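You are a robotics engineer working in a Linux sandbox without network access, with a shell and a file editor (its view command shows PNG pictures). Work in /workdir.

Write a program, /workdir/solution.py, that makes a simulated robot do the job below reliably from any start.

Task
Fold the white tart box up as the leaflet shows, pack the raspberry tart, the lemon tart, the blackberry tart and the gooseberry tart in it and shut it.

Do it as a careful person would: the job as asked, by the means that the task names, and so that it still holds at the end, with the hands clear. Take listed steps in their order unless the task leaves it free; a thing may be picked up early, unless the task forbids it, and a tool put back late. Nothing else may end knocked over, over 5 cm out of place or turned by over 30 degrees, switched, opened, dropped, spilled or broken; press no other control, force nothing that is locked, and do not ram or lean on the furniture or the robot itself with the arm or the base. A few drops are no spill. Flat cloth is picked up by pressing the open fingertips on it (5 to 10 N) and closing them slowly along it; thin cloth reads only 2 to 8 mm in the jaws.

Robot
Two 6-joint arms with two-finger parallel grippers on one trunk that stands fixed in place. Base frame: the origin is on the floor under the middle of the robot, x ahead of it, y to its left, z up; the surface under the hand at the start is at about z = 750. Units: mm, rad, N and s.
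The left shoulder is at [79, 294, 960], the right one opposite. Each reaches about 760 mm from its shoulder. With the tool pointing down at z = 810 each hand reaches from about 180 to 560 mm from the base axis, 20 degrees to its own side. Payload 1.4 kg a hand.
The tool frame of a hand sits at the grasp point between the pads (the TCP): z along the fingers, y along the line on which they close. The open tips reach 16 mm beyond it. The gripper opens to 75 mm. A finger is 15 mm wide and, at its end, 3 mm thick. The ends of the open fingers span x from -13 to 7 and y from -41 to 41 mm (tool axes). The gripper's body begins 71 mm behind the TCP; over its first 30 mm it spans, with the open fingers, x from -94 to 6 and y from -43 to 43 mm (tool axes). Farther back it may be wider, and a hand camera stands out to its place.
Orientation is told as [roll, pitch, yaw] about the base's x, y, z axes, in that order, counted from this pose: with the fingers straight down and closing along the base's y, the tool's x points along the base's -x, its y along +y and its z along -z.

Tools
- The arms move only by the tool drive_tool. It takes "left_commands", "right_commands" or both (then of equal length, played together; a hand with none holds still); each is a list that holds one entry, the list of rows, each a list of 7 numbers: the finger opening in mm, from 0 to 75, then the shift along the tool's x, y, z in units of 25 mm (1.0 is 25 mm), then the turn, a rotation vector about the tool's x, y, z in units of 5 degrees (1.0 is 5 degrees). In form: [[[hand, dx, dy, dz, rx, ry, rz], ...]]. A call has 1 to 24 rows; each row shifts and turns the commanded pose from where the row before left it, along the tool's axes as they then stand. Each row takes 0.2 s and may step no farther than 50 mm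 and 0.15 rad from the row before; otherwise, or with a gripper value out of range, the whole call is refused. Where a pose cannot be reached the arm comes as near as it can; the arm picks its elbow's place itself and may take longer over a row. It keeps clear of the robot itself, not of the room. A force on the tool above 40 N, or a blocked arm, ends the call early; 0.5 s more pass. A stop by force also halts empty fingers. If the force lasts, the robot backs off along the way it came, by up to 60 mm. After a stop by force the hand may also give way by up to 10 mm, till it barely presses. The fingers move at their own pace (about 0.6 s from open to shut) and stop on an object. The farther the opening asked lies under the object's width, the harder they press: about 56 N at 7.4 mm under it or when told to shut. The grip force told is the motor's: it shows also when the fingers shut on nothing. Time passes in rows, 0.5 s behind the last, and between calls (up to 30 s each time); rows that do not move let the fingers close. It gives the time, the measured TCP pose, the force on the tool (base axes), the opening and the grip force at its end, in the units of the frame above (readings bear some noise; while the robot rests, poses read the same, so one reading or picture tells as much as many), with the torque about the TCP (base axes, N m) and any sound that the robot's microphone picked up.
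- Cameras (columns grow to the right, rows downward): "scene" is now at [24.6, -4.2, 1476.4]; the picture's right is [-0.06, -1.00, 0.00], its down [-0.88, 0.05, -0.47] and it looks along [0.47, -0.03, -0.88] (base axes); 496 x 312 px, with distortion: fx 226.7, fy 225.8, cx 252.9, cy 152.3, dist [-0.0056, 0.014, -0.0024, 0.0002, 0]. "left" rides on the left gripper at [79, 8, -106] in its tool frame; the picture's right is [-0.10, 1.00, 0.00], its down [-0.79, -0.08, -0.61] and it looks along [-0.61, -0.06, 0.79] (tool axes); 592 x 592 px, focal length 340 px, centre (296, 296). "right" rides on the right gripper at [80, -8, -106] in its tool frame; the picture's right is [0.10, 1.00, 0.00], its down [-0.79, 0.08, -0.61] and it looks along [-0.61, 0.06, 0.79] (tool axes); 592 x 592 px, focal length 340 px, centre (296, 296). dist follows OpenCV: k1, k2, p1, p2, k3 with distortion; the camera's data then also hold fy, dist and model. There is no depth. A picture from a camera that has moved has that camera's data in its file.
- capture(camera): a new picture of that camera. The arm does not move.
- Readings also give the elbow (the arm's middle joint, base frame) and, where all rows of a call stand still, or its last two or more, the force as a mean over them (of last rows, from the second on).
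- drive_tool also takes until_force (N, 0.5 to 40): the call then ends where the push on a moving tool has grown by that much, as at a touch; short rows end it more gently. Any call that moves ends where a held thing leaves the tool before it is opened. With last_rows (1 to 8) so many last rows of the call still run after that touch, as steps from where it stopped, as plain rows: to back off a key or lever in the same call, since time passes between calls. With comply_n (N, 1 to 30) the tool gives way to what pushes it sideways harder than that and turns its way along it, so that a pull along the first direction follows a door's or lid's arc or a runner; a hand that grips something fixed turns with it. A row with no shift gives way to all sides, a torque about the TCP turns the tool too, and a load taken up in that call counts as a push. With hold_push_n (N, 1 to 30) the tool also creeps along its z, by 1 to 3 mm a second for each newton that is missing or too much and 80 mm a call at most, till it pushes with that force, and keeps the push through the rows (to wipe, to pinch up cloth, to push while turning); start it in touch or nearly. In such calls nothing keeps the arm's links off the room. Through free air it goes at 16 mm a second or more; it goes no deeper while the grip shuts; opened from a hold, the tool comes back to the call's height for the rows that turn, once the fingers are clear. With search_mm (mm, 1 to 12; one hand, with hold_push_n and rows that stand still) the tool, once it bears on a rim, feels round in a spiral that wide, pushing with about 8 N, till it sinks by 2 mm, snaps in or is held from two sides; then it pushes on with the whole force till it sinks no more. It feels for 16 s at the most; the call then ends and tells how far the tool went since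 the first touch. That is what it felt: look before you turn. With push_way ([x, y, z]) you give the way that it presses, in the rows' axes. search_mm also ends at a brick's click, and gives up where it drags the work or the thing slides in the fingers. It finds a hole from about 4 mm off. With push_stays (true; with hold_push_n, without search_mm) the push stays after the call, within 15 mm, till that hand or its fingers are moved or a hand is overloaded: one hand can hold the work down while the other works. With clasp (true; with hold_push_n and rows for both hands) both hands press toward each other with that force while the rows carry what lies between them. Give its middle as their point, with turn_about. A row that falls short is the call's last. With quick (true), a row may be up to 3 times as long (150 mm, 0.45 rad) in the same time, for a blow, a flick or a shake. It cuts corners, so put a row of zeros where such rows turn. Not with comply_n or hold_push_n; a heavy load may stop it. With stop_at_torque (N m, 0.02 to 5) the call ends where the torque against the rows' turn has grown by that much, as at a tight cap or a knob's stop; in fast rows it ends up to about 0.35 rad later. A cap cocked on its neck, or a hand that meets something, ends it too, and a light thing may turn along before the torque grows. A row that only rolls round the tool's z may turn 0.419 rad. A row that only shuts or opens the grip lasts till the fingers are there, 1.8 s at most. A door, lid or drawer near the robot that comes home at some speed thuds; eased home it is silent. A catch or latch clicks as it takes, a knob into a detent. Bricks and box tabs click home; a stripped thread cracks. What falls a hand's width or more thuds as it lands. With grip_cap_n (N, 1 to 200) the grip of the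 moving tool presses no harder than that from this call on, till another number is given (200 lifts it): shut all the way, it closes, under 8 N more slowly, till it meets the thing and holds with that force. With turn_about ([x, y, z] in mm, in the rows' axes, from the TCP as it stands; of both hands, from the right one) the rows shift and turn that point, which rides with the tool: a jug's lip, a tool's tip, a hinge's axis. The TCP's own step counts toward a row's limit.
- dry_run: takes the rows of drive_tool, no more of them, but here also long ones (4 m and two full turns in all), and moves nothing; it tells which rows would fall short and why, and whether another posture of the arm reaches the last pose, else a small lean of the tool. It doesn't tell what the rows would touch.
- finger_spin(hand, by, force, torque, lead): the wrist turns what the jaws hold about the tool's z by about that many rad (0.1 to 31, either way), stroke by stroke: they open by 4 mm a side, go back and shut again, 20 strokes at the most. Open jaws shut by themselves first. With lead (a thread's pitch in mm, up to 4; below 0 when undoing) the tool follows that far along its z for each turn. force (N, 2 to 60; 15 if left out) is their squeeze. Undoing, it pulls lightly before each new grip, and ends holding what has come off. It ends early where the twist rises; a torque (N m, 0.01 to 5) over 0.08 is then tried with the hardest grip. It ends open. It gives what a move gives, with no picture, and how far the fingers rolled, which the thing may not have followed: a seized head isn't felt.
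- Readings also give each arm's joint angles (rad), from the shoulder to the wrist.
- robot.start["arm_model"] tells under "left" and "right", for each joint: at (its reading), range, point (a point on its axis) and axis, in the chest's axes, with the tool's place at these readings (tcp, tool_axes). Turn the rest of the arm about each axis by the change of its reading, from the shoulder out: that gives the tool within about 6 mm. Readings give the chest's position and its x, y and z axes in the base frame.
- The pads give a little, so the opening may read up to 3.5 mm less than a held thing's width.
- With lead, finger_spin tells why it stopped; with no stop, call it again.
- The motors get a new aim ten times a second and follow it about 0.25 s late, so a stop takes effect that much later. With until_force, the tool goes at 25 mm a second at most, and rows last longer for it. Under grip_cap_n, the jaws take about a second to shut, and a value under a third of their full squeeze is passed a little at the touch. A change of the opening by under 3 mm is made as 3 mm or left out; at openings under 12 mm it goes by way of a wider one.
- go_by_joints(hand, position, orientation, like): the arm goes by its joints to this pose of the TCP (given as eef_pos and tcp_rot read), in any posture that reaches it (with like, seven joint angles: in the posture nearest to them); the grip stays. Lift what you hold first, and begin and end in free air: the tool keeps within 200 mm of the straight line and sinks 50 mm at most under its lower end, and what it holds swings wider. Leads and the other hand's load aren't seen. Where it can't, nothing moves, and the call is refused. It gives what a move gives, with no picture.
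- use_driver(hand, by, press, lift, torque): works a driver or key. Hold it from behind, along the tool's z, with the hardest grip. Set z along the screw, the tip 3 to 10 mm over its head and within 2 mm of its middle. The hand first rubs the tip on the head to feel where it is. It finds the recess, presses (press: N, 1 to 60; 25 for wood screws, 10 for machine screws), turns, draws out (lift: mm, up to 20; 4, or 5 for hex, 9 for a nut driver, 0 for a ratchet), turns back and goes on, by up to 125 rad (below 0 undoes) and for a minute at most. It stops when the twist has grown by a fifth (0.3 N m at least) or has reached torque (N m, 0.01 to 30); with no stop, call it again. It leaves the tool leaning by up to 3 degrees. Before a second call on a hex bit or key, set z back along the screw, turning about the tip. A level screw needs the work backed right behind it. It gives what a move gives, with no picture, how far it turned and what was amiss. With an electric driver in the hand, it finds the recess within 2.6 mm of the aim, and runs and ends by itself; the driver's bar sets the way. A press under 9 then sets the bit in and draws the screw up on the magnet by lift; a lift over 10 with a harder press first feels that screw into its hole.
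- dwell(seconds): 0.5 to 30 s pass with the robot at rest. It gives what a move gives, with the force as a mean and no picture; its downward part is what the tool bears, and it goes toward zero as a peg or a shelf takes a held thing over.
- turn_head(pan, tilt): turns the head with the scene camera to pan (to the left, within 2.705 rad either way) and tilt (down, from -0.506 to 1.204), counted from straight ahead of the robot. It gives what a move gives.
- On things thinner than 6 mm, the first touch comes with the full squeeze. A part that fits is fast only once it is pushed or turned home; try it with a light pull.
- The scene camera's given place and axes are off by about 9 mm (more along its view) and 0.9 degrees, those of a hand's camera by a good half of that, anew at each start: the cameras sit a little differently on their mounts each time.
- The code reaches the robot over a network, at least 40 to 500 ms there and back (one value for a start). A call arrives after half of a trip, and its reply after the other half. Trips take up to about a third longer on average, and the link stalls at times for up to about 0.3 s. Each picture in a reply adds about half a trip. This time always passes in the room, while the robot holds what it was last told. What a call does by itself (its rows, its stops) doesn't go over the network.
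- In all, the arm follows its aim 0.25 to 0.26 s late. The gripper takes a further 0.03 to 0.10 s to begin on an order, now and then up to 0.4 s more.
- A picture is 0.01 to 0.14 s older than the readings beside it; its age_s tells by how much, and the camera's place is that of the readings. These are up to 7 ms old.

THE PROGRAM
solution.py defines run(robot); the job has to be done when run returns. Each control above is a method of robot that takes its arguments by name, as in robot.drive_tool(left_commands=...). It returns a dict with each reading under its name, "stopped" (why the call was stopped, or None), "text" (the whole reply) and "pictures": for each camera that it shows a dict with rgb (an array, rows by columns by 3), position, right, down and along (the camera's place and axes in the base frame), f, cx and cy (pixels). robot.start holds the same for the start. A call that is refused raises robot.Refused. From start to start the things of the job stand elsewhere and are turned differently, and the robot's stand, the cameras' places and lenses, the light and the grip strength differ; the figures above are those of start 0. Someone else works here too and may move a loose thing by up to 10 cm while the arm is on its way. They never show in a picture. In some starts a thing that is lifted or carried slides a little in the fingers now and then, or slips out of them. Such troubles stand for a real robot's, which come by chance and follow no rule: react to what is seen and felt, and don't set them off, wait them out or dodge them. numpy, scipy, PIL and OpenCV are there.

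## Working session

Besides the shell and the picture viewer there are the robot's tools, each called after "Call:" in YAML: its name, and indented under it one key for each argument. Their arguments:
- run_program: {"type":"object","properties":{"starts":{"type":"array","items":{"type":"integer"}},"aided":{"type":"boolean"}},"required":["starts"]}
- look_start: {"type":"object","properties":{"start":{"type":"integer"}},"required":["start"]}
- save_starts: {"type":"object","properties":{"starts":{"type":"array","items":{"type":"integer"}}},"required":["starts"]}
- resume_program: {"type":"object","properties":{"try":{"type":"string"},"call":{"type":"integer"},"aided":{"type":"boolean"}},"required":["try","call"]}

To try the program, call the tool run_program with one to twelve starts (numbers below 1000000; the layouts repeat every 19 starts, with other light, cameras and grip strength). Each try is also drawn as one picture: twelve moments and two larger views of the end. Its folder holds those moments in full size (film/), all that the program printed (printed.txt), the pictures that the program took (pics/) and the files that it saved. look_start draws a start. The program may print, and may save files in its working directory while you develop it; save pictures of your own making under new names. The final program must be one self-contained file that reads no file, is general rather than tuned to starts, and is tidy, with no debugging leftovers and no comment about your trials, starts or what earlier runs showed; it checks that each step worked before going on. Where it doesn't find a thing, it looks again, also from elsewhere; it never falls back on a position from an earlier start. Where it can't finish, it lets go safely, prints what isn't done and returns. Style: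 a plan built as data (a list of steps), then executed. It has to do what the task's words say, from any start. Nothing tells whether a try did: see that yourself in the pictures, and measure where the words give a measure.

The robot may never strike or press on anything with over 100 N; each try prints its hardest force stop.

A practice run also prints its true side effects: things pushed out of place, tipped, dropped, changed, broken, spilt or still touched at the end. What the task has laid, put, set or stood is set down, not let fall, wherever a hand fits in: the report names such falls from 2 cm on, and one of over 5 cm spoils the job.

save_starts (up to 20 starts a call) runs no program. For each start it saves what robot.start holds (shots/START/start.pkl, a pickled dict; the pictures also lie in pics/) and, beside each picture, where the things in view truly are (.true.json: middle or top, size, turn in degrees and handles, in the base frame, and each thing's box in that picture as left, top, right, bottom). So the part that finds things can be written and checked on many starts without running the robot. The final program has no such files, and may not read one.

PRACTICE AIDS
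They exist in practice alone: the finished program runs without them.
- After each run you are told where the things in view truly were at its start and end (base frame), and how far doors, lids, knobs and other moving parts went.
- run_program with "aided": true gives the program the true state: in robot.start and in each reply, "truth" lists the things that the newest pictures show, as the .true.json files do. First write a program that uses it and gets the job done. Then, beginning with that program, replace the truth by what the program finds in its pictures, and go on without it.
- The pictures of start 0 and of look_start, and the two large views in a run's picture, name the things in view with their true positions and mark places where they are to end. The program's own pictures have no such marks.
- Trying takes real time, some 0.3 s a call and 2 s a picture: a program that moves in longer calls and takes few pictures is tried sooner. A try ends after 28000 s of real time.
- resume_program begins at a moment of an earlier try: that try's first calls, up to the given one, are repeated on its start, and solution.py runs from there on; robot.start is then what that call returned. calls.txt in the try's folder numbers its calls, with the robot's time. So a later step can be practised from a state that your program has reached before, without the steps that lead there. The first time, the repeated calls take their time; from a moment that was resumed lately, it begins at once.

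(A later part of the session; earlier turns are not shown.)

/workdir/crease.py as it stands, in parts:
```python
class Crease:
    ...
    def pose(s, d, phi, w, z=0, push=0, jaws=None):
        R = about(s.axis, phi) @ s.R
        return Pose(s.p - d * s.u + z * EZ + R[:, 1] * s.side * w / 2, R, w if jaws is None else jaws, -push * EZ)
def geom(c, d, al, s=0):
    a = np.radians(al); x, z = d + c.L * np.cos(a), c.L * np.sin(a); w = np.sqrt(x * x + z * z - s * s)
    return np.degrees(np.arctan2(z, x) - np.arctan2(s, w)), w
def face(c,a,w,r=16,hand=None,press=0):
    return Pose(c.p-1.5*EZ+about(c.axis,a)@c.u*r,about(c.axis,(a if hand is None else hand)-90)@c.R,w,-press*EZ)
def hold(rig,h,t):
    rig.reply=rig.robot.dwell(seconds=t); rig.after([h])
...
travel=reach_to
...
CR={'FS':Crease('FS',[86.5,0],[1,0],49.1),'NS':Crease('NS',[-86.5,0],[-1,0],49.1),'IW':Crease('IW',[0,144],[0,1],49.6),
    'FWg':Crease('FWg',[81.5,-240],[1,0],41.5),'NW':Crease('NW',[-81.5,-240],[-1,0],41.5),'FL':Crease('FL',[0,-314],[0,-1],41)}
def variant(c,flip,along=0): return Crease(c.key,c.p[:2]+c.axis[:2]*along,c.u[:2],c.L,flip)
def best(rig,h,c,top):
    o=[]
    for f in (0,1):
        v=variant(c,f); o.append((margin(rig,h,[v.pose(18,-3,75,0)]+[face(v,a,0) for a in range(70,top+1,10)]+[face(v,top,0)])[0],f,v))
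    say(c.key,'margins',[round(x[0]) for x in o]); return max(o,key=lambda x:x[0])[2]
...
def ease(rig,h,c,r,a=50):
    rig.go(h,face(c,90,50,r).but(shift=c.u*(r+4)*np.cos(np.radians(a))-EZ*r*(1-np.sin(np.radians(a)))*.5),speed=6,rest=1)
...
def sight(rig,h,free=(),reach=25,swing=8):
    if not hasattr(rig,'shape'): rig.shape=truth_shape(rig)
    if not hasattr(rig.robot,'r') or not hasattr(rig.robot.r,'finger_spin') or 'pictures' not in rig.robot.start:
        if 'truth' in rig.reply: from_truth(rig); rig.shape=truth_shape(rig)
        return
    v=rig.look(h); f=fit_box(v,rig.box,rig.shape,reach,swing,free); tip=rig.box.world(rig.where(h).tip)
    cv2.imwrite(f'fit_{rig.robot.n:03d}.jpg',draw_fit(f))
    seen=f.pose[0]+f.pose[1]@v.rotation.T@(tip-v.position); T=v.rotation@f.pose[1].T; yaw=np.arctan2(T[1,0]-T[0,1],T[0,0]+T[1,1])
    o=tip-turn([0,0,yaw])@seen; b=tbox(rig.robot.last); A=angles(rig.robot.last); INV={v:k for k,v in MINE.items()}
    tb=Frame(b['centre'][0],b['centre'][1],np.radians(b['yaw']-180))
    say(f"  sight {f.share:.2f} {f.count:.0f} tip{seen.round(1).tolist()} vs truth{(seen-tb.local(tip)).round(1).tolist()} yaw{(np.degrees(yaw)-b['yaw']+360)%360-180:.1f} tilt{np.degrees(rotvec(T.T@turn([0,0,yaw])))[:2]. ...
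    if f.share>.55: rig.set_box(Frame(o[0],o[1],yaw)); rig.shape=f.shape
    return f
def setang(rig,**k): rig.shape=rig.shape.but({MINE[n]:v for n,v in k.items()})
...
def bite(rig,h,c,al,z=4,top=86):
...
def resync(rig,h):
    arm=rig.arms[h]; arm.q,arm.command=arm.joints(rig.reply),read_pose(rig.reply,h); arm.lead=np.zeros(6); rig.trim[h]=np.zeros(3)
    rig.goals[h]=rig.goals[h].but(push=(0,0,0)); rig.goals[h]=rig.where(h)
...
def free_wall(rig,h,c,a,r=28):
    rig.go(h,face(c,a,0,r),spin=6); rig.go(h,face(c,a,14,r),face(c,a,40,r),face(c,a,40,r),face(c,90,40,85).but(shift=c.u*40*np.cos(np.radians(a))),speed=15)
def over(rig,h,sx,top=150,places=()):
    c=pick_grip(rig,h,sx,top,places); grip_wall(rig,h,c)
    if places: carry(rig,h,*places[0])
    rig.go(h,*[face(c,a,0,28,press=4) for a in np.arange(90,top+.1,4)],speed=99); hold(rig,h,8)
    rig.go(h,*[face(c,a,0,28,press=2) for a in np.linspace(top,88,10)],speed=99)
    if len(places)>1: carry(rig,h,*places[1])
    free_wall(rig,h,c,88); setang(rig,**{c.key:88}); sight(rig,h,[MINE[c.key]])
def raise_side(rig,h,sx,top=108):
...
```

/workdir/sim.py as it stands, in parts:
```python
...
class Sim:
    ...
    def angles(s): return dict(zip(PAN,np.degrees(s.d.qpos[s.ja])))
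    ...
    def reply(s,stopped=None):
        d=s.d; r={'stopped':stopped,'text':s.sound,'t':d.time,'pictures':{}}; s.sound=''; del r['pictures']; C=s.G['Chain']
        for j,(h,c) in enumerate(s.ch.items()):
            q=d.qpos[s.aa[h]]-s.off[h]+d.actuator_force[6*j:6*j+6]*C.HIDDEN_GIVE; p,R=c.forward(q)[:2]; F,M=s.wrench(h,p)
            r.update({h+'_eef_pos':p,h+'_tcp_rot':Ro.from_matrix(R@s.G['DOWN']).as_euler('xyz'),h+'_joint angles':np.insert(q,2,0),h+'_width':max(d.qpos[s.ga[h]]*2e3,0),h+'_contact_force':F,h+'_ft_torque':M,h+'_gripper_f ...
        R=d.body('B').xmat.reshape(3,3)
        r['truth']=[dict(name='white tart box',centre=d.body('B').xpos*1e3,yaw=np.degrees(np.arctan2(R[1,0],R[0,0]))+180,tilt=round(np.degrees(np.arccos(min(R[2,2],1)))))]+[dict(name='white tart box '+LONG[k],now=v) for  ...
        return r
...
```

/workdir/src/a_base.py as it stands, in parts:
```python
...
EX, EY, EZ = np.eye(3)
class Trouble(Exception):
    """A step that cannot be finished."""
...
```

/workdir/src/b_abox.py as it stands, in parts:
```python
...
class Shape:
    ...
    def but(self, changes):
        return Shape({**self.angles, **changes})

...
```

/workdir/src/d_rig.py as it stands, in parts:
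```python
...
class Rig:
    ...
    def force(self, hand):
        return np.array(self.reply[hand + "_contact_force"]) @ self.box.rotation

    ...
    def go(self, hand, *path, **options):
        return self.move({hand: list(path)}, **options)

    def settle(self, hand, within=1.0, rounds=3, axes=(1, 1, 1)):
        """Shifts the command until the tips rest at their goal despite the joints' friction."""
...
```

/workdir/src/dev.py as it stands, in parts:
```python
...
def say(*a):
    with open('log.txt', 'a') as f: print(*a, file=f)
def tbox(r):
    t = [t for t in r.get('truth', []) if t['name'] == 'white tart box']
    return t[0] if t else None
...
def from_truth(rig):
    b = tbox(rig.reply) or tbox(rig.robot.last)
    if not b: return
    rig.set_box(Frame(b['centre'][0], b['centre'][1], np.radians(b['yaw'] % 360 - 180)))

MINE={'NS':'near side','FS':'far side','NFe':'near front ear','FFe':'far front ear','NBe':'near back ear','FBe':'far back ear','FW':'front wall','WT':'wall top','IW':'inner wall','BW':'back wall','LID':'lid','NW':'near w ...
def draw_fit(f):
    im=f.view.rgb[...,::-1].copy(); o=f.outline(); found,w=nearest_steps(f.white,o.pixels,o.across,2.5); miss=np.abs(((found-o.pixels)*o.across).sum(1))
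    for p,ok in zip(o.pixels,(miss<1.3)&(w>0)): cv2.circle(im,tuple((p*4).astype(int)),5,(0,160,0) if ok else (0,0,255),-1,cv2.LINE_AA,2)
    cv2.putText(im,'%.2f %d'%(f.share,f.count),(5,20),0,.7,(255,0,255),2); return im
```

```bash
cd /workdir; grep -E '^#(3[4-9]|4[01]) ' runs/047*/log.txt | cut -c1-150;  grep -E '^#(3[4-9]|4[01]) ' runs/046*/log.txt | cut -c1-150; for r in 036 037 038; do grep -B6 -m2 -E 'S(2[5-9]|3[0-9]) ' runs/$r*/log.txt | cut -c1-130 | tail -14; done
```

```text
#34 r g[106,0,6] e[-1.5,-0.9,-1.7] w75 F[5,4,-2] r[0,0,0] M[-6,1,-3] G0 B350,-206,751,-19  
#35 r g[106,0,6] e[0.8,-0.2,-0.6] w75 F[-3,-2,0] r[1,0,0] M[1,-4,1] G0 B350,-206,751,-19  
#36 r g[106,0,1] e[0.9,-0.6,-0.5] w75 F[-4,-2,18] r[0,0,0] M[-2,-63,3] G0 B350,-206,751,-19  
#38 r g[105,0,2] e[1.4,0.4,-0.3] w62 F[-2,0,17] r[0,0,0] M[-15,36,-7] G9 B352,-206,751,-19  
#39 r g[105,0,2] e[1.3,0.4,-0.3] w62 F[0,1,16] r[1,0,0] M[-7,36,-6] G10 B352,-206,751,-19  
#40 r g[101,0,16] e[-8.9,2.4,-5.7] w28 F[2,1,10] r[1,2,1] M[0,9,11] G0 B354,-207,751,-19 FS2 
#41 r g[101,0,16] e[-16.0,-0.0,-10.1] w0 F[1,1,2] r[1,4,0] M[-4,-4,3] G1 B356,-208,751,-20 FS2 
#34 r g[106,0,6] e[-2.5,-1.4,-2.1] w75 F[5,4,-2] r[0,0,0] M[-9,0,-9] G0 B350,-206,751,-19  
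#35 r g[106,0,6] e[-0.3,-0.1,-0.8] w75 F[-2,-2,0] r[0,0,0] M[0,-4,-3] G0 B350,-206,751,-19  
#36 r g[106,0,1] e[1.3,0.4,0.1] w74 F[-4,-1,27] r[0,0,0] M[-2,-60,3] G0 B350,-206,751,-19  
#38 r g[106,0,0] e[0.0,0.0,0.0] w60 F[-1,0,4] r[0,0,0] M[-3,19,1] G3 B352,-207,751,-19  stopped in row 4 (right hand): the force on the tool passed it
#39 r g[105,0,2] e[3.0,0.2,0.4] w53 F[1,0,24] r[0,-1,0] M[-8,48,6] G14 B350,-206,751,-19 FS1 
#40 r g[101,0,16] e[1.3,0.9,-1.6] w51 F[3,-1,23] r[0,0,1] M[11,54,-1] G9 B350,-206,751,-19 FS32 
#41 r g[101,0,16] e[1.4,1.0,-1.5] w50 F[3,-1,22] r[0,0,1] M[7,47,2] G8 B350,-206,751,-19 FS32 
FS margins [1, 27]
#29 r g[106,0,23] e[-2.5,-0.5,1.8] w75 F[-1,0,2] r[0,1,0] M[-10,1,-4] G0 B350,-206,751,-19  
#30 r g[106,0,6] e[0.5,1.2,0.2] w75 F[-1,0,3] r[0,0,0] M[-7,2,0] G0 B350,-206,751,-19  
#31 r g[106,0,1] e[2.1,0.4,0.2] w74 F[-4,-2,24] r[0,-1,0] M[10,-79,7] G0 B350,-206,751,-19  
#32 r g[106,0,1] e[2.9,0.9,0.2] w60 F[3,1,22] r[0,-1,0] M[-18,56,-9] G14 B348,-205,751,-19  
#33 r g[106,0,4] e[2.6,2.0,0.3] w60 F[5,1,21] r[1,0,0] M[-11,72,4] G13 B348,-205,751,-19 FS7 
#34 r g[102,0,16] e[0.6,1.0,-0.0] w58 F[2,1,24] r[1,1,1] M[10,61,-1] G8 B348,-205,751,-19 FS37 
#35 r g[102,0,16] e[0.6,1.0,0.1] w58 F[2,1,23] r[1,0,1] M[5,60,-2] G7 B348,-205,751,-19 FS37 
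#59 r g[-106,0,6] e[1.5,-1.1,1.2] w75 F[2,0,1] r[0,0,-1] M[-4,2,-4] G0 B403,-256,752,7 FBe-1 FFe-1 FS80 NS1 
#60 r g[-106,0,6] e[0.6,-0.2,1.4] w75 F[3,0,-2] r[0,0,0] M[-5,0,0] G0 B403,-256,752,7 FBe-1 FFe-1 FS80 NS1 
#61 r g[-106,0,1] e[-2.9,0.5,0.5] w74 F[2,-1,23] r[0,0,0] M[-15,74,11] G0 B403,-256,752,7 FBe-1 FS80 NS1 
  sight 0.87 63 tip[-109.9, 1.0, 1.0] vs truth[-9.0, 3.1, -0.8] yaw-0.6 tilt[0.5, 0.1]
#63 r g[-105,0,2] e[-1.5,-0.5,0.5] w60 F[1,0,13] r[0,0,0] M[2,-13,-6] G4 B401,-257,751,7 FBe-1 FFe-1 FS80 
#64 r g[-105,0,2] e[-1.8,-0.8,0.4] w60 F[-1,0,17] r[0,0,0] M[3,-45,-1] G12 B401,-257,751,7 FBe-1 FFe-1 FS80 
#65 r g[-102,0,16] e[-4.2,0.6,-0.2] w54 F[-9,1,18] r[0,0,0] M[2,-53,-12] G8 B402,-257,751,7 FBe-1 FFe-1 FS80 NS35 
#66 r g[-102,0,16] e[-4.2,0.4,-0.2] w54 F[-4,0,18] r[0,0,0] M[3,-42,-7] G8 B402,-257,751,7 FBe-1 FFe-1 FS80 NS35 
```

```bash
cd /workdir; cat >> crease.py <<'E'
def quiet(on):
    global say
    if on: quiet.old=say; say=lambda *a:None
    else: say=quiet.old
def nick_test(rig,h,c,N,S,mode,t=-2.6,top=12,d0=20):
    quiet(True); o=[]
    def rec(): o.append(f"w{rig.reply[h+'_width']:.0f} G{rig.reply[h+'_gripper_force']:.0f} F{np.linalg.norm(rig.force(h)):.0f}"+('STOP' if rig.reply['stopped'] else ''))
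    travel(rig,h,c.pose(d0,t,75,22),25); rig.go(h,c.pose(d0,t,75,6),speed=6,rest=2); sight(rig,h,reach=14,swing=4)
    rig.go(h,c.pose(d0,t,75,5),rest=1); rig.settle(h,1.5,2,(1,1,0))
    rig.go(h,c.pose(d0,t,75),c.pose(d0,t,75,0,N),speed=3,rest=1); rec()
    A=np.arange(-1,top+.1,1.3)
    if mode=='cap':
        rig.go(h,*[c.pose(d0+(w-75)/4,t,w,0,N) for w in (72,69,66)],speed=99,rest=1,grip_cap_n=200); rec()
        rig.go(h,*[c.pose(15,t+(geom(c,15,a)[0]-t)*min(1,(a+1)/5),geom(c,15,a)[1],0,N,0) for a in A],speed=99,grip_cap_n=S)
    else:
        rig.go(h,*[c.pose(d0+(w-75)/4,t,w,0,N) for w in (72,69,66)],speed=99,rest=1,grip_cap_n=S); rec()
        rig.go(h,*[c.pose(14,t+(geom(c,14,a)[0]-t)*min(1,(a+1)/5),geom(c,14,a)[1],0,N,62.5 if a<4 else 59) for a in A],speed=99)
    rec(); got=angles(rig.reply).get(c.key,-99); p,w=geom(c,14,top)
    rig.go(h,c.pose(14,p,75,0,N),speed=99,rest=1,grip_cap_n=200); rig.go(h,c.pose(14,p,75,0,0),c.pose(14,p,75,8,0),c.pose(14,0,75,20,0),spin=5); resync(rig,h)
    quiet(False); say(c.key,N,S,mode,t,'->',round(got),'rest',round(angles(rig.reply).get(c.key,-99)),' | '.join(o))
E
./x 025 cal <<'E'
from_truth(rig); c=variant(CR['FS'],1); travel(rig,h,c.pose(20,0,75,40)); sight(rig,h)
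for t in (-2.6,-4):
  for N,S,m in ((10,12,'cap'),(10,17,'cap'),(14,12,'cap'),(14,17,'cap'),(9,200,'w'),(13,200,'w'),(9,30,'w'),(13,30,'w')): nick_test(rig,h,c,N,S,m,t)
E
```

```text
runs/025_start14/ck_cal_28.pkl
fake ok
```

Call:
resume_program:
  try: "025_start14"
  call: 28
  aided: true

```text
start 14: the program ran to its end; ended at 291 s after 176 calls; force stops 0; side effects: none; picture: runs/048_start14/film.png
truly, at the start (base frame, mm): white tart box middle [350.0, -206.0, 751.0], turned 161.0 degrees; raspberry tart middle [378.0, 179.0, 763.0], turned -114.0 degrees; white tart box inside top [349.0, -208.0, 753.0], turned 161.0 degrees; lemon tart middle [343.0, 100.0, 763.0], turned -114.0 degrees; blackberry tart middle [456.0, 145.0, 763.0], turned -114.0 degrees; gooseberry tart middle [422.0, 66.0, 763.0], turned -114.0 degrees; small baking sheet middle [400.0, 123.0, 755.0], turned -114.0 degrees; white tart box right front ear middle [284.0, -59.0, 751.0], turned to -0.0 degrees (shut 90.0, open 0.0); white tart box right side middle [245.0, -170.0, 751.0], turned to 0.0 degrees (shut 90.0, open 0.0); white tart box front wall middle [388.0, -96.0, 751.0], turned to -0.0 degrees (shut 90.0, open 0.0); white tart box wall top middle [397.0, -70.0, 751.0], turned to -0.0 degrees (shut 90.0, open 0.0); white tart box inner wall middle [406.0, -44.0, 751.0], turned to 0.0 degrees (shut 90.0, open 0.0); white tart box right back ear middle [207.0, -279.0, 751.0], turned to 0.0 degrees (shut 90.0, open 0.0); white tart box left front ear middle [493.0, -131.0, 751.0], turned to -0.0 degrees (shut 90.0, open 0.0); white tart box left side middle [455.0, -242.0, 751.0], turned to 0.0 degrees (shut 90.0, open 0.0); white tart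 box back wall middle [312.0, -316.0, 751.0], turned to -0.0 degrees (shut 90.0, open 0.0)
truly, at the end (base frame, mm): white tart box middle [327.0, -200.0, 752.0], turned 163.0 degrees; raspberry tart middle [378.0, 179.0, 763.0], turned -114.0 degrees; white tart box inside top [327.0, -201.0, 753.0], turned 163.0 degrees; lemon tart middle [343.0, 100.0, 763.0], turned -114.0 degrees; blackberry tart middle [456.0, 145.0, 763.0], turned -114.0 degrees; gooseberry tart middle [422.0, 66.0, 763.0], turned -114.0 degrees; white tart box left side middle [434.0, -232.0, 752.0], turned to 0.1 degrees (shut 90.0, open 0.0); white tart box left front ear middle [468.0, -119.0, 752.0], turned to 0.0 degrees (shut 90.0, open 0.0); white tart box left back ear middle [400.0, -343.0, 752.0], turned to 0.0 degrees (shut 90.0, open 0.0); white tart box front wall middle [361.0, -88.0, 752.0], turned to 0.0 degrees (shut 90.0, open 0.0); white tart box back wall middle [294.0, -311.0, 751.0], turned to -0.0 degrees (shut 90.0, open 0.0); white tart box wall top middle [369.0, -62.0, 752.0], turned to -0.0 degrees (shut 90.0, open 0.0); white tart box inner wall middle [377.0, -35.0, 752.0], turned to -0.0 degrees (shut 90.0, open 0.0); white tart box right side middle [221.0, -167.0, 752.0], turned to 0.0 degrees (shut 90.0, open 0.0); white tart box left lid wing middle [357.0, -450.0, 752.0], turned to 0.0 degrees (shut 90.0, open 0.0); white tart box right front ear middle [255.0, -55.0, 752.0], turned to 0.0 degrees (shut 90.0, open 0.0)
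truly, parts that move: white tart box right front ear turns from 90 (shut) to 0 (open) degrees: -0 at the start, -0 to -0 on the way, 0 at the end; white tart box right side turns from 90 (shut) to 0 (open) degrees: 0 at the start, 0 to 0 on the way, 0 at the end; white tart box front wall turns from 90 (shut) to 0 (open) degrees: -0 at the start, -0 to -0 on the way, 0 at the end; white tart box wall top turns from 90 (shut) to 0 (open) degrees: -0 at the start, -0 to -0 on the way, -0 at the end; white tart box inner wall turns from 90 (shut) to 0 (open) degrees: 0 at the start, 0 to 0 on the way, -0 at the end; white tart box right back ear turns from 90 (shut) to 0 (open) degrees: 0 at the start, 0 to 0 on the way, 0 at the end; white tart box left front ear turns from 90 (shut) to 0 (open) degrees: -0 at the start, -0 to -0 on the way, 0 at the end; white tart box left side turns from 90 (shut) to 0 (open) degrees: 0 at the start, 0 to 15.4 on the way, 0.1 at the end
```

```bash
cd /workdir; W=130 ./lg 17
```

```text
/workdir/runs/048_start14
  sight 0.92 109 tip[97.1, 0.6, 45.3] vs truth[-4.8, 0.8, 0.8] yaw-0.5 tilt[0.2, -0.1]
FS 10 12 cap -2.6 -> 15 rest 0 w75 G0 F17 | w67 G6 F12 | w65 G12 F16
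FS 10 17 cap -2.6 -> 13 rest 0 w75 G0 F18 | w66 G0 F14 | w58 G14 F16
FS 14 12 cap -2.6 -> 14 rest 0 w74 G0 F26 | w66 G0 F21 | w60 G7 F20
FS 14 17 cap -2.6 -> 14 rest 0 w74 G0 F23 | w65 G0 F19 | w58 G15 F20
FS 9 200 w -2.6 -> 0 rest 0 w74 G0 F19 | w66 G0 F13 | w59 G0 F12
FS 13 200 w -2.6 -> 13 rest 0 w74 G0 F23 | w66 G0 F16 | w61 G10 F18
FS 9 30 w -2.6 -> 14 rest 0 w74 G0 F17 | w65 G0 F15 | w60 G9 F14
FS 13 30 w -2.6 -> 0 rest 0 w74 G0 F22 | w65 G0 F18 | w58 G0 F15
FS 10 12 cap -4 -> 12 rest 1 w74 G0 F20 | w66 G0 F15 | w52 G10 F11
FS 10 17 cap -4 -> 2 rest 2 w74 G0 F23 | w66 G0 F16 | w36 G0 F9
FS 14 12 cap -4 -> 12 rest 1 w74 G0 F26 | w65 G0 F20 | w49 G13 F17
FS 14 17 cap -4 -> 13 rest 1 w74 G0 F28 | w66 G0 F22 | w53 G15 F19
FS 9 200 w -4 -> 1 rest 1 w74 G0 F21 | w65 G0 F16 | w58 G0 F13
FS 13 200 w -4 -> 0 rest 0 w74 G0 F25 | w66 G0 F21 | w58 G0 F16
FS 9 30 w -4 -> 0 rest 0 w74 G0 F19 | w66 G0 F15 | w58 G0 F11
FS 13 30 w -4 -> 0 rest 0 w74 G0 F25 | w66 G0 F22 | w59 G0 F18
```

```bash
cd /workdir
cat >> crease.py <<'E'
def nick(rig,h,c,top=34,N=14,S=13,d0=20):
    t=-2.2; travel(rig,h,c.pose(d0,t,75,25)); sight(rig,h)
    for k in range(5):
        rig.go(h,c.pose(d0,t,75,6),speed=6,rest=2); sight(rig,h,reach=12,swing=3)
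        rig.go(h,c.pose(d0,t,75,5),rest=1); rig.settle(h,1.5,2,(1,1,0))
        rig.go(h,c.pose(d0,t,75),c.pose(d0,t,75,0,N),speed=3,rest=1)
        rig.go(h,*[c.pose(d0+(w-75)/4,t,w,0,N) for w in (72,69)],speed=99,grip_cap_n=200)
        rig.go(h,*[c.pose(d0+(w-75)/4,t,w,0,N,0) for w in np.linspace(68,60,9)],speed=99,rest=2,grip_cap_n=S)
        w1=rig.reply[h+'_width']; d=w1-c.L; p=t
        if d>5:
            rig.go(h,*[c.pose(d,p,w1,0,N,0) for p in np.arange(t,3,.6)],*[c.pose(d,*geom(c,d,a),0,N,0) for a in np.arange(6,top+.1,2)],speed=99)
            hold(rig,h,4); p,w=geom(c,d,top)
        ok=d>5 and rig.reply[h+'_width']>c.L-4; d=max(d,5)
        rig.go(h,c.pose(d,p,75,0,N),speed=99,rest=1,grip_cap_n=200); rig.go(h,c.pose(d,p,75,0,0),c.pose(d,p,75,8,0),c.pose(d,0,75,8,0),spin=5)
        if ok: setang(rig,**{c.key:15}); return
        say('nick again',w1); t+=.7 if w1>c.L-4 and d<=5 else -.7
        rig.go(h,c.pose(d0,t,75,25)); sight(rig,h)
    raise Trouble('nick')
def raise_side(rig,h,sx,top=100):
    c=best(rig,h,CR['NS' if sx<0 else 'FS'],top); k=MINE[c.key]
    nick(rig,h,c); sight(rig,h,reach=12,swing=3); r=bite(rig,h,c,15)
    rig.go(h,*[face(c,a,0,r,press=2) for a in np.arange(90,top+.1,5)],speed=99); hold(rig,h,5)
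    rig.go(h,face(c,90,0,r)); ease(rig,h,c,r,56); rig.go(h,rig.goals[h].but(shift=EZ*40)); setang(rig,**{c.key:56}); sight(rig,h,reach=32)
E
./x 025 cal <<'E'
from_truth(rig)
raise_side(rig,h,1); over(rig,h,1,150,[(385,-230,-10)])
raise_side(rig,h,-1); over(rig,h,-1,150,[(360,-215,-20),(390,-260,0)])
E
```

```text
runs/025_start14/ck_cal_28.pkl
FAKE FAIL Trouble('nick') ['run:raise_side(rig,h,1); over(rig,h,1,150,[(385,-230,-10)])']
```

Call:
resume_program:
  try: "025_start14"
  call: 28
  aided: true

```text
start 14: the program crashed; ended at 186 s after 65 calls; force stops 1, the hardest at 40 N; side effects: none; picture: runs/049_start14/film.png
truly, at the start (base frame, mm): white tart box middle [350.0, -206.0, 751.0], turned 161.0 degrees; raspberry tart middle [378.0, 179.0, 763.0], turned -114.0 degrees; white tart box inside top [349.0, -208.0, 753.0], turned 161.0 degrees; lemon tart middle [343.0, 100.0, 763.0], turned -114.0 degrees; blackberry tart middle [456.0, 145.0, 763.0], turned -114.0 degrees; gooseberry tart middle [422.0, 66.0, 763.0], turned -114.0 degrees; small baking sheet middle [400.0, 123.0, 755.0], turned -114.0 degrees; white tart box right front ear middle [284.0, -59.0, 751.0], turned to -0.0 degrees (shut 90.0, open 0.0); white tart box right side middle [245.0, -170.0, 751.0], turned to 0.0 degrees (shut 90.0, open 0.0); white tart box front wall middle [388.0, -96.0, 751.0], turned to -0.0 degrees (shut 90.0, open 0.0); white tart box wall top middle [397.0, -70.0, 751.0], turned to -0.0 degrees (shut 90.0, open 0.0); white tart box inner wall middle [406.0, -44.0, 751.0], turned to 0.0 degrees (shut 90.0, open 0.0); white tart box right back ear middle [207.0, -279.0, 751.0], turned to 0.0 degrees (shut 90.0, open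 0.0); white tart box left front ear middle [493.0, -131.0, 751.0], turned to -0.0 degrees (shut 90.0, open 0.0); white tart box left side middle [455.0, -242.0, 751.0], turned to 0.0 degrees (shut 90.0, open 0.0); white tart box back wall middle [312.0, -316.0, 751.0], turned to -0.0 degrees (shut 90.0, open 0.0)
truly, at the end (base frame, mm): white tart box middle [315.0, -202.0, 751.0], turned 165.0 degrees; raspberry tart middle [378.0, 179.0, 763.0], turned -114.0 degrees; white tart box inside top [314.0, -203.0, 753.0], turned 165.0 degrees; lemon tart middle [343.0, 100.0, 763.0], turned -114.0 degrees; blackberry tart middle [456.0, 145.0, 763.0], turned -114.0 degrees; gooseberry tart middle [422.0, 66.0, 763.0], turned -114.0 degrees; white tart box left side middle [421.0, -230.0, 760.0], turned to 19.8 degrees (shut 90.0, open 0.0); white tart box left front ear middle [451.0, -116.0, 760.0], turned to -0.0 degrees (shut 90.0, open 0.0); white tart box left back ear middle [391.0, -342.0, 760.0], turned to 0.0 degrees (shut 90.0, open 0.0); white tart box front wall middle [344.0, -89.0, 752.0], turned to 0.1 degrees (shut 90.0, open 0.0); white tart box back wall middle [285.0, -314.0, 752.0], turned to 0.0 degrees (shut 90.0, open 0.0); white tart box wall top middle [351.0, -62.0, 752.0], turned to -0.0 degrees (shut 90.0, open 0.0); white tart box inner wall middle [359.0, -36.0, 752.0], turned to -0.0 degrees (shut 90.0, open 0.0); white tart box right side middle [207.0, -173.0, 752.0], turned to 0.0 degrees (shut 90.0, open 0.0); white tart box left lid wing middle [353.0, -450.0, 752.0], turned to 0.1 degrees (shut 90.0, open 0.0); white tart box right front ear middle [237.0, -60.0, 752.0], turned to 0.1 degrees (shut 90.0, open 0.0)
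truly, parts that move: white tart box right front ear turns from 90 (shut) to 0 (open) degrees: -0 at the start, -0 to 0.1 on the way, 0.1 at the end; white tart box right side turns from 90 (shut) to 0 (open) degrees: 0 at the start, 0 to 0 on the way, 0 at the end; white tart box front wall turns from 90 (shut) to 0 (open) degrees: -0 at the start, -0 to 0.2 on the way, 0.1 at the end; white tart box wall top turns from 90 (shut) to 0 (open) degrees: -0 at the start, -0 to -0 on the way, -0 at the end; white tart box inner wall turns from 90 (shut) to 0 (open) degrees: 0 at the start, 0 to 0 on the way, -0 at the end; white tart box right back ear turns from 90 (shut) to 0 (open) degrees: 0 at the start, 0 to 0.1 on the way, 0.1 at the end; white tart box left front ear turns from 90 (shut) to 0 (open) degrees: -0 at the start, -0 to -0 on the way, -0 at the end; white tart box left side turns from 90 (shut) to 0 (open) degrees: 0 at the start, 0 to 48.1 on the way, 19.8 at the end
Traceback (most recent call last):
  File "solution.py", line 1057, in run
    raise_side(rig,h,1); over(rig,h,1,150,[(385,-230,-10)])
    ~~~~~~~~~~^^^^^^^^^
  File "solution.py", line 1051, in raise_side
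    nick(rig,h,c); sight(rig,h,reach=12,swing=3); r=bite(rig,h,c,15)
    ~~~~^^^^^^^^^
  File "solution.py", line 1048, in nick
    raise Trouble('nick')
<run_path>.Trouble: nick
```

```bash
cd /workdir; S='s/ M\[[^ ]*//; s/ r\[[^ ]*//; s/ G[0-9]+//; s/ tip\[[^v]*//; s/ tilt\[.*\]//' W=130 ./lg 110
```

```text
/workdir/runs/049_start14
FS margins [6, 27]
#29 r g[104,0,27] e[-2.0,-0.4,1.2] w75 F[-1,0,2] B350,-206,751,-19  
  sight 0.90 95vs truth[-4.3, 0.7, 0.9] yaw-0.4
#31 r g[104,0,8] e[0.3,1.7,0.0] w75 F[-5,-2,3] B350,-206,751,-19  
  sight 0.91 53vs truth[-5.7, -0.2, 0.5] yaw-0.7
#33 r g[104,0,7] e[-0.8,0.7,-0.5] w75 F[-5,-2,2] B350,-206,751,-19  
#34 r g[104,0,2] e[0.8,1.1,-0.4] w75 F[-2,1,20] B350,-206,751,-19  
#35 r g[102,0,2] e[0.8,1.8,0.2] w70 F[5,2,18] B351,-206,751,-19  
#36 r g[100,0,2] e[1.9,2.8,0.4] w69 F[5,3,18] B351,-206,751,-19  
#37 r g[97,0,17] e[0.9,3.1,0.3] w64 F[2,1,18] B351,-206,751,-19 FS37 
#38 r g[97,0,17] e[-6.8,3.6,-5.4] w32 F[0,-2,10] B350,-206,751,-19 FS16 
#39 r g[101,0,18] e[5.5,3.3,1.9] w74 F[2,-1,16] B350,-206,751,-19 FS16 
#40 r g[104,0,11] e[4.0,2.8,-0.3] w75 F[-4,-2,2] B350,-206,752,-19 FS16 
nick again 69.2
#41 r g[104,0,26] e[4.0,1.4,-1.3] w75 F[-5,-2,1] B350,-206,752,-19 FS16 
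  sight 0.76 68vs truth[-4.2, -0.2, 1.3] yaw-0.9
#43 r g[104,0,7] e[-0.8,-0.5,-1.3] w75 F[-5,-3,2] B350,-206,752,-19 FS16 
  sight 0.86 41vs truth[-4.4, 1.3, 0.3] yaw-0.8
#45 r g[104,0,6] e[0.2,-0.6,-0.9] w75 F[-1,0,2] B350,-206,752,-19 FS16 
#46 r g[104,0,1] e[1.4,-0.1,0.0] w74 F[-1,1,20] B350,-206,752,-19 FS16 
#47 r g[102,0,1] e[2.0,1.1,0.5] w69 F[4,3,19] B351,-206,751,-19 FS16 
#48 r g[100,0,1] e[3.5,1.5,0.3] w66 F[5,3,18] B352,-206,751,-19 FS17 
#49 r g[99,0,16] e[0.1,4.3,-1.5] w45 F[6,0,9] B338,-203,751,-18 FS38 
#50 r g[98,0,17] e[0.0,4.2,-2.2] w44 F[3,0,14] B338,-203,751,-18 FS39 
#51 r g[98,0,17] e[0.1,4.2,-2.1] w44 F[5,-1,13] B338,-203,751,-18 FS39 
#52 r g[103,0,19] e[6.6,3.4,2.2] w74 F[2,-1,15] B338,-202,751,-18 FS18 
#53 r g[107,0,11] e[3.1,3.1,-0.8] w74 F[-4,-2,2] B336,-202,752,-18 FS18 
nick again 66.5
#54 r g[104,0,26] e[3.9,4.1,0.4] w74 F[-5,-3,2] B336,-202,752,-18 FS18 
  sight 0.72 55vs truth[-3.6, -1.3, 1.5] yaw-0.7
#56 r g[104,0,7] e[0.2,2.2,1.4] w74 F[3,0,0] B336,-202,752,-18 FS18 
  sight 0.88 64vs truth[-4.5, -1.9, 0.7] yaw-0.4
#58 r g[104,0,6] e[0.8,3.0,1.8] w74 F[-4,-3,2] B336,-202,752,-18 FS18 
#59 r g[104,0,6] e[-1.7,0.2,0.3] w74 F[3,3,-1] B336,-202,752,-18 FS18 
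#60 r g[104,0,6] e[-0.7,-0.8,0.3] w74 F[1,1,-1] B336,-202,752,-18 FS18 
#61 r g[104,0,1] e[1.0,-0.5,0.7] w74 F[-5,1,23] B336,-202,752,-18 FS18 
#62 r g[102,0,1] e[4.8,-0.4,0.7] w70 F[1,2,20] B337,-202,751,-18 FS18 
#63 r g[100,0,1] e[5.5,1.3,0.7] w62 F[6,3,20] B339,-203,751,-18 FS19 
#64 r g[102,0,15] e[2.4,2.1,-0.9] w47 F[2,0,14] B331,-201,751,-17 FS43 
#65 r g[100,0,17] e[2.5,3.0,-1.4] w44 F[6,0,12] B330,-201,751,-17 FS46 
#66 r g[100,0,17] e[2.5,3.0,-1.3] w44 F[5,1,12] B329,-201,751,-17 FS46 
#67 r g[107,0,20] e[6.7,2.8,2.2] w74 F[1,-1,15] B328,-200,751,-17 FS22 
#68 r g[111,0,11] e[5.1,-0.2,1.1] w75 F[-4,-3,2] B327,-200,752,-17 FS22 
nick again 62.3
#69 r g[104,0,25] e[3.6,-0.1,0.8] w75 F[-5,-2,2] B327,-200,752,-17 FS22 
  sight 0.66 56vs truth[-1.9, -2.5, 1.5] yaw-0.6
#71 r g[104,0,6] e[0.2,-1.1,0.4] w75 F[0,0,2] B327,-200,752,-17 FS22 
  sight 0.87 50vs truth[-3.2, -0.1, 0.3] yaw-1.0
#73 r g[104,0,5] e[-0.4,-0.5,-0.2] w75 F[-2,0,2] B327,-200,752,-17 FS22 
#74 r g[104,0,0] e[0.4,-0.7,1.6] w74 F[-2,2,24] B327,-200,752,-17 FS22 
#75 r g[102,0,0] e[4.7,0.1,1.1] w69 F[-1,0,21] B327,-200,752,-17 FS22 
#76 r g[100,0,1] e[6.5,1.1,0.6] w58 F[4,2,21] B329,-201,751,-17 FS22 
#77 r g[105,1,11] e[0.0,0.0,0.0] w42 F[-3,-2,3] B323,-199,751,-17 FS48 stopped in row 24 (right hand): the force on the tool passe
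#78 r g[105,1,11] e[-0.0,-0.0,0.1] w42 F[-2,-2,2] B322,-199,751,-17 FS48 
#79 r g[110,0,21] e[0.8,-1.4,0.3] w74 F[1,-1,22] B312,-201,752,-15 FS15 
#80 r g[115,0,11] e[2.0,0.5,-0.8] w75 F[-4,-3,1] B312,-201,752,-15 FS20 
nick again 58.5
#81 r g[104,0,25] e[-1.0,-0.1,-0.6] w75 F[-5,-3,1] B312,-201,752,-15 FS20 
  sight 0.66 53vs truth[-3.1, 0.6, 0.7] yaw-0.9
#83 r g[104,0,6] e[-4.3,-1.6,-1.8] w75 F[5,2,-2] B312,-201,752,-15 FS20 
  sight 0.93 39vs truth[-5.0, -0.7, 0.2] yaw-0.4
#85 r g[104,0,5] e[-3.3,-1.2,-1.3] w75 F[-5,-2,2] B312,-201,752,-15 FS20 
#86 r g[104,0,5] e[-1.0,-0.5,-1.0] w75 F[-5,-3,1] B312,-201,752,-15 FS20 
#87 r g[104,0,0] e[-0.4,-1.0,0.8] w74 F[-4,1,29] B312,-201,752,-15 FS20 
#88 r g[102,0,0] e[4.0,-1.2,1.4] w69 F[-2,0,26] B312,-201,752,-15 FS20 
#89 r g[100,0,0] e[9.7,-0.7,-0.0] w50 F[4,2,22] B315,-202,751,-15 FS20 
#90 r g[119,0,0] e[5.1,-0.6,2.1] w74 F[-5,2,26] B315,-202,751,-15 FS20 
#91 r g[119,0,11] e[-4.9,-1.6,-2.7] w75 F[5,2,-2] B315,-202,751,-15 FS20 
nick again 50.2
#92 r g[104,0,25] e[1.2,2.0,-1.9] w75 F[1,0,-3] B315,-202,751,-15 FS20 
  sight 0.68 64vs truth[-3.2, -2.8, 0.8] yaw-0.4
    nick(rig,h,c); sight(rig,h,reach=12,swing=3); r=bite(rig,h,c,15)
    ~~~~^^^^^^^^^
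  File "solution.py", line 1048, in nick
    raise Trouble('nick')
<run_path>.Trouble: nick
```

```bash
cd /workdir; python3 - <<'E'
s=open('crease.py').read()
s=s.replace("        ok=d>5 and rig.reply[h+'_width']>c.L-4; d=max(d,5)\n","        d=max(d,5)\n")
s=s.replace("        if ok: setang(rig,**{c.key:15}); return\n        say('nick again',w1)","        a=measure(rig,h,c.key)\n        if a>9: return a\n        say('nick again',w1)")
s=s.replace("nick(rig,h,c); sight(rig,h,reach=12,swing=3); r=bite(rig,h,c,15)","r=bite(rig,h,c,nick(rig,h,c))")
s=s.replace("    cv2.imwrite(f'fit_{rig.robot.n:03d}.jpg',draw_fit(f))\n","    keep(rig,h,v)\n")
s+='''def keep(rig,h,v):
    b=tbox(rig.robot.last); KNOWN.update(angles(rig.reply)); KNOWN.update(angles(rig.robot.last))
    pickle.dump(dict(jpg=cv2.imencode('.png',v.rgb)[1],focal=v.focal,centre=v.centre,dist=v.dist,position=v.position,rotation=v.rotation,box=rig.box.values,truth=b,angles=dict(KNOWN),cam=h),open(f'see_{rig.robot.n:03d}.pkl','wb'))
KNOWN={}
def measure(rig,h,*keys):
    A=angles(rig.reply); setang(rig,**{k:A.get(k,0) for k in keys}); sight(rig,h,reach=30,swing=8); return A.get(keys[0],0)
'''
s=s.replace("rig.go(h,rig.goals[h].but(shift=EZ*40)); setang(rig,**{c.key:56}); sight(rig,h,reach=32)","rig.go(h,rig.goals[h].but(shift=EZ*40)); measure(rig,h,c.key)")
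s=s.replace("free_wall(rig,h,c,88); setang(rig,**{c.key:88}); sight(rig,h,[MINE[c.key]])","free_wall(rig,h,c,88); measure(rig,h,c.key,c.key[0]+'Fe',c.key[0]+'Be')")
open('crease.py','w').write(s)
E
./x 025 cal <<'E'
from_truth(rig)
raise_side(rig,h,1); over(rig,h,1,150,[(385,-230,-10)])
raise_side(rig,h,-1); over(rig,h,-1,150,[(360,-215,-20),(390,-260,0)])
E
```

```text
runs/025_start14/ck_cal_28.pkl
FAKE FAIL Trouble('nick') ['run:raise_side(rig,h,1); over(rig,h,1,150,[(385,-230,-10)])']
```

Call:
resume_program:
  try: "025_start14"
  call: 28
  aided: true

```text
start 14: the program ran to its end; ended at 215 s after 73 calls; force stops 0; side effects: none; picture: runs/050_start14/film.png
truly, at the start (base frame, mm): white tart box middle [350.0, -206.0, 751.0], turned 161.0 degrees; raspberry tart middle [378.0, 179.0, 763.0], turned -114.0 degrees; white tart box inside top [349.0, -208.0, 753.0], turned 161.0 degrees; lemon tart middle [343.0, 100.0, 763.0], turned -114.0 degrees; blackberry tart middle [456.0, 145.0, 763.0], turned -114.0 degrees; gooseberry tart middle [422.0, 66.0, 763.0], turned -114.0 degrees; small baking sheet middle [400.0, 123.0, 755.0], turned -114.0 degrees; white tart box right front ear middle [284.0, -59.0, 751.0], turned to -0.0 degrees (shut 90.0, open 0.0); white tart box right side middle [245.0, -170.0, 751.0], turned to 0.0 degrees (shut 90.0, open 0.0); white tart box front wall middle [388.0, -96.0, 751.0], turned to -0.0 degrees (shut 90.0, open 0.0); white tart box wall top middle [397.0, -70.0, 751.0], turned to -0.0 degrees (shut 90.0, open 0.0); white tart box inner wall middle [406.0, -44.0, 751.0], turned to 0.0 degrees (shut 90.0, open 0.0); white tart box right back ear middle [207.0, -279.0, 751.0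], turned to 0.0 degrees (shut 90.0, open 0.0); white tart box left front ear middle [493.0, -131.0, 751.0], turned to -0.0 degrees (shut 90.0, open 0.0); white tart box left side middle [455.0, -242.0, 751.0], turned to 0.0 degrees (shut 90.0, open 0.0); white tart box back wall middle [312.0, -316.0, 751.0], turned to -0.0 degrees (shut 90.0, open 0.0)
truly, at the end (base frame, mm): white tart box middle [391.0, -255.0, 752.0], turned -180.0 degrees; raspberry tart middle [378.0, 179.0, 763.0], turned -114.0 degrees; lemon tart middle [343.0, 100.0, 763.0], turned -114.0 degrees; blackberry tart middle [456.0, 145.0, 763.0], turned -114.0 degrees; gooseberry tart middle [422.0, 66.0, 763.0], turned -114.0 degrees; white tart box right side middle [302.0, -255.0, 776.0], turned to 85.6 degrees (shut 90.0, open 0.0); white tart box right front ear middle [295.0, -139.0, 775.0], turned to -12.8 degrees (shut 90.0, open 0.0); white tart box front wall middle [390.0, -139.0, 752.0], turned to 1.0 degrees (shut 90.0, open 0.0); white tart box right back ear middle [297.0, -371.0, 775.0], turned to -12.9 degrees (shut 90.0, open 0.0); white tart box wall top middle [390.0, -111.0, 752.0], turned to -0.0 degrees (shut 90.0, open 0.0); white tart box inner wall middle [390.0, -83.0, 753.0], turned to -0.0 degrees (shut 90.0, open 0.0); white tart box back wall middle [392.0, -371.0, 752.0], turned to -0.1 degrees (shut 90.0, open 0.0); white tart box left side middle [502.0, -254.0, 756.0], turned to 10.2 degrees (shut 90.0, open 0.0); white tart box left front ear middle [501.0, -137.0, 756.0], turned to 0.5 degrees (shut 90.0, open 0.0); white tart box left back ear middle [502.0, -370.0, 756.0], turned to 0.2 degrees (shut 90.0, open 0.0); white tart box right lid wing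 middle [291.0, -486.0, 752.0], turned to 0.0 degrees (shut 90.0, open 0.0)
truly, parts that move: white tart box right front ear turns from 90 (shut) to 0 (open) degrees: -0 at the start, -27.8 to -0 on the way, -12.8 at the end; white tart box right side turns from 90 (shut) to 0 (open) degrees: 0 at the start, 0 to 147.9 on the way, 85.6 at the end; white tart box front wall turns from 90 (shut) to 0 (open) degrees: -0 at the start, -0 to 1.1 on the way, 1 at the end; white tart box wall top turns from 90 (shut) to 0 (open) degrees: -0 at the start, -0 to -0 on the way, -0 at the end; white tart box inner wall turns from 90 (shut) to 0 (open) degrees: 0 at the start, 0 to 0 on the way, -0 at the end; white tart box right back ear turns from 90 (shut) to 0 (open) degrees: 0 at the start, -27.8 to 0 on the way, -12.9 at the end; white tart box left front ear turns from 90 (shut) to 0 (open) degrees: -0 at the start, -0 to 0.5 on the way, 0.5 at the end; white tart box left side turns from 90 (shut) to 0 (open) degrees: 0 at the start, 0 to 12.7 on the way, 10.2 at the end
```

```bash
cd /workdir; cat > lg <<'E'
#!/bin/bash
d=$(ls -d /workdir/runs/${2}* | tail -1); echo $d; tail -n ${1:-60} $d/log.txt | grep -vE "${V:-^$}" | sed -E "${S:-s/ M\[[^ ]*//; s/ r\[[^ ]*//; s/ G[0-9]+//; s/ tip\[[^v]*//; s/ tilt\[.*\]//; s/\.[0-9]([],])/\1/g}" | cut -c1-${W:-150}; tail -1 $d/printed.txt 2>/dev/null | cut -c1-200
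E
./lg 70
```

```text
/workdir/runs/050_start14
#35 r g[104,0,7] e[0,0,-1] w75 F[-3,-3,1] B350,-206,751,-19  
#36 r g[104,0,2] e[1,0,-0] w75 F[0,0,24] B350,-206,751,-19  
#37 r g[102,0,2] e[0,2,-0] w70 F[-2,-2,17] B351,-206,751,-19  
#38 r g[100,0,2] e[2,1,-0] w68 F[5,2,20] B351,-206,751,-19  
#39 r g[97,0,17] e[-1,2,-2] w47 F[2,1,15] B350,-206,751,-19 FS13 
#40 r g[97,0,17] e[-15,2,-11] w0 F[-2,-2,5] B354,-207,751,-20 FS13 
#41 r g[101,0,19] e[9,2,2] w74 F[2,0,14] B352,-206,751,-19 FS13 
#42 r g[105,0,11] e[5,2,1] w75 F[-5,-3,1] B350,-207,752,-19 FS13 
  sight 0.90 74vs truth[-5, -0, 1] yaw-0.9
#44 r g[107,0,4] e[2,1,2] w75 F[-5,-2,1] B350,-207,752,-19 FS13 
#45 r g[113,0,4] e[0,-1,1] w49 F[-5,-3,1] B349,-206,752,-19 FS13 
#46 r g[112,0,33] e[-0,-0,-1] w0 F[-1,-2,-1] B331,-205,752,-17 FS10 
#47 r g[91,0,42] e[0,-0,-1] w0 F[6,3,-2] B331,-205,752,-17 FS10 
#48 r g[79,0,43] e[-7,-2,-2] w0 F[4,3,-1] B331,-205,752,-17 FS10 
#49 r g[79,0,43] e[-2,0,-1] w0 F[3,1,-2] B331,-205,752,-17 FS10 
#50 r g[86,0,44] e[4,3,0] w0 F[-4,-2,0] B331,-205,752,-17 FS10 
#51 r g[112,0,40] e[-2,2,1] w50 F[-6,-3,1] B331,-205,752,-17 FS10 
#52 r g[112,0,80] e[0,4,-1] w50 F[2,1,-2] B331,-205,752,-17 FS10 
  sight 0.96 97vs truth[-5, 0, 0] yaw-0.7
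grip 1 49 (1, 0, 0)
#54 r g[124,0,84] e[-1,-1,-0] w56 F[0,-1,1] B331,-205,752,-17 FS10 
  sight 0.97 109vs truth[-4, -1, 1] yaw-0.4
#56 r g[124,0,30] e[-0,-0,0] w56 F[0,-1,2] B331,-205,752,-17 FS10 
#57 r g[86,0,30] e[-1,-0,-2] w0 F[5,3,-2] B331,-205,752,-17 FS10 
#58 r g[140,2,30] e[-0,0,-0] w0 F[0,0,2] B331,-205,752,-17 FS10 
#59 r g[62,0,15] e[-8,-5,-10] w0 F[1,-1,5] B336,-204,752,-18 FS6 
#60 r g[62,0,15] e[-8,-4,-9] w0 F[-1,0,4] B336,-204,751,-18 FS7 
#61 r g[87,0,29] e[3,2,-1] w0 F[-6,-2,1] B336,-204,752,-18 FS10 
#62 r g[87,0,29] e[-1,0,-0] w0 F[-6,-2,0] B336,-204,752,-18 FS10 
#63 r g[88,0,86] e[2,-1,-2] w40 F[1,1,-2] B336,-204,752,-18 FS10 
  sight 0.97 106vs truth[-5, 0, 1] yaw-0.7
NS margins [11, -59]
#65 r g[-104,0,27] e[-3,-6,-0] w75 F[-1,1,2] B336,-204,752,-18 FS10 
  sight 0.91 31vs truth[-7, -2, -0] yaw-1.0
#67 r g[-104,0,8] e[0,0,0] w75 F[-2,-3,2] B336,-204,752,-18 FS10 
  sight 0.83 25vs truth[-6, -4, -0] yaw-0.8
#69 r g[-104,0,7] e[1,1,1] w75 F[-1,-3,2] B336,-204,752,-18 FS10 
#70 r g[-104,0,7] e[-0,-1,-0] w75 F[2,3,-2] B336,-204,752,-18 FS10 
#71 r g[-104,0,7] e[-0,-0,0] w75 F[0,-1,-2] B336,-204,752,-18 FS10 
#72 r g[-104,0,2] e[-1,0,0] w74 F[1,0,26] B336,-204,752,-18 FS10 
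#73 r g[-102,0,2] e[-2,0,0] w70 F[-3,-2,19] B334,-203,751,-18 FS10 
#74 r g[-100,0,2] e[-3,-0,0] w66 F[-6,4,21] B334,-203,751,-18 FS10 
#75 r g[-98,0,17] e[-1,-1,0] w62 F[-6,-3,20] B334,-203,751,-18 FS10 NS37 
#76 r g[-98,0,17] e[18,8,-11] w0 F[-4,-4,6] B334,-197,751,-18 FS10 NS13 
#77 r g[-103,0,19] e[-8,7,2] w74 F[-1,4,20] B334,-198,751,-18 FS10 NS13 
#78 r g[-107,0,11] e[-2,-0,0] w75 F[2,2,-3] B335,-199,752,-18 FS10 NS13 
  sight 0.94 32vs truth[-6, -1, -0] yaw-0.5
#80 r g[-107,0,4] e[-0,-0,0] w75 F[0,1,2] B335,-199,752,-18 FS10 NS13 
#81 r g[-113,0,4] e[1,-0,0] w50 F[2,2,-1] B337,-200,751,-18 FS10 NS13 
#82 r g[-111,0,33] e[10,-2,4] w5 F[1,1,4] B339,-202,751,-18 FS10 NS65 
#83 r g[-90,0,42] e[2,-1,1] w2 F[-3,-3,2] B336,-199,752,-18 FS10 NS87 
#84 r g[-79,0,43] e[6,-0,-0] w2 F[-3,-2,2] B344,-201,752,-19 FS10 NS97 
#85 r g[-79,0,43] e[4,-0,-0] w2 F[-1,-1,1] B342,-200,752,-18 tilt1 FS10 NS98 
#86 r g[-86,0,43] e[-0,0,-0] w2 F[3,4,-1] B336,-197,753,-18 tilt1 FS10 NS90 
#87 r g[-112,0,40] e[1,0,0] w50 F[3,3,-1] B354,-206,752,-21 FS10 NS56 
#88 r g[-112,0,80] e[2,3,-0] w50 F[0,-1,-2] B354,-206,752,-21 FS10 NS56 
  sight 0.82 51vs truth[-8, -5, 0] yaw0.2
grip -1 31 (0, 40, 45)
#90 r g[-108,45,84] e[-5,-4,-2] w56 F[-1,1,2] B354,-206,752,-21 FS10 NS56 
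  sight 0.89 98vs truth[-7, -6, 0] yaw0.1
#92 r g[-108,45,30] e[-2,-1,-0] w56 F[0,0,3] B354,-206,752,-21 FS10 NS56 
#93 r g[-86,45,30] e[1,8,5] w2 F[-3,-1,4] B361,-199,752,-20 FS10 NS89 
#94 r g[-86,31,30] e[3,9,6] w2 F[1,4,0] B360,-211,751,-19 FS10 NS88 
#95 r g[-62,45,15] e[5,8,6] w3 F[0,1,13] B359,-211,751,-19 FS10 NBe-9 NFe-9 NS143 
#96 r g[-62,45,15] e[5,7,3] w2 F[0,1,10] B358,-212,751,-19 FS10 NBe-28 NFe-28 NS148 
#97 r g[-87,45,29] e[-6,8,6] w2 F[1,-5,8] B349,-208,752,-18 tilt1 FS10 FW1 NBe-13 NFe-13 NS90 
#98 r g[-54,-20,29] e[1,9,5] w2 F[-3,2,4] B391,-255,753,0 tilt1 BW-1 FS10 FW1 NBe-13 NFe-13 NS86 
#99 r g[-87,45,29] e[5,8,5] w2 F[-1,2,4] B391,-255,753,0 tilt1 BW-1 FS10 FW1 NBe-13 NFe-13 NS86 
#100 r g[-88,45,86] e[2,3,2] w40 F[0,2,-2] B391,-255,752,0 FS10 FW1 NBe-13 NFe-13 NS86 
  sight 0.77 86vs truth[-8, 2, -0] yaw0.6
```

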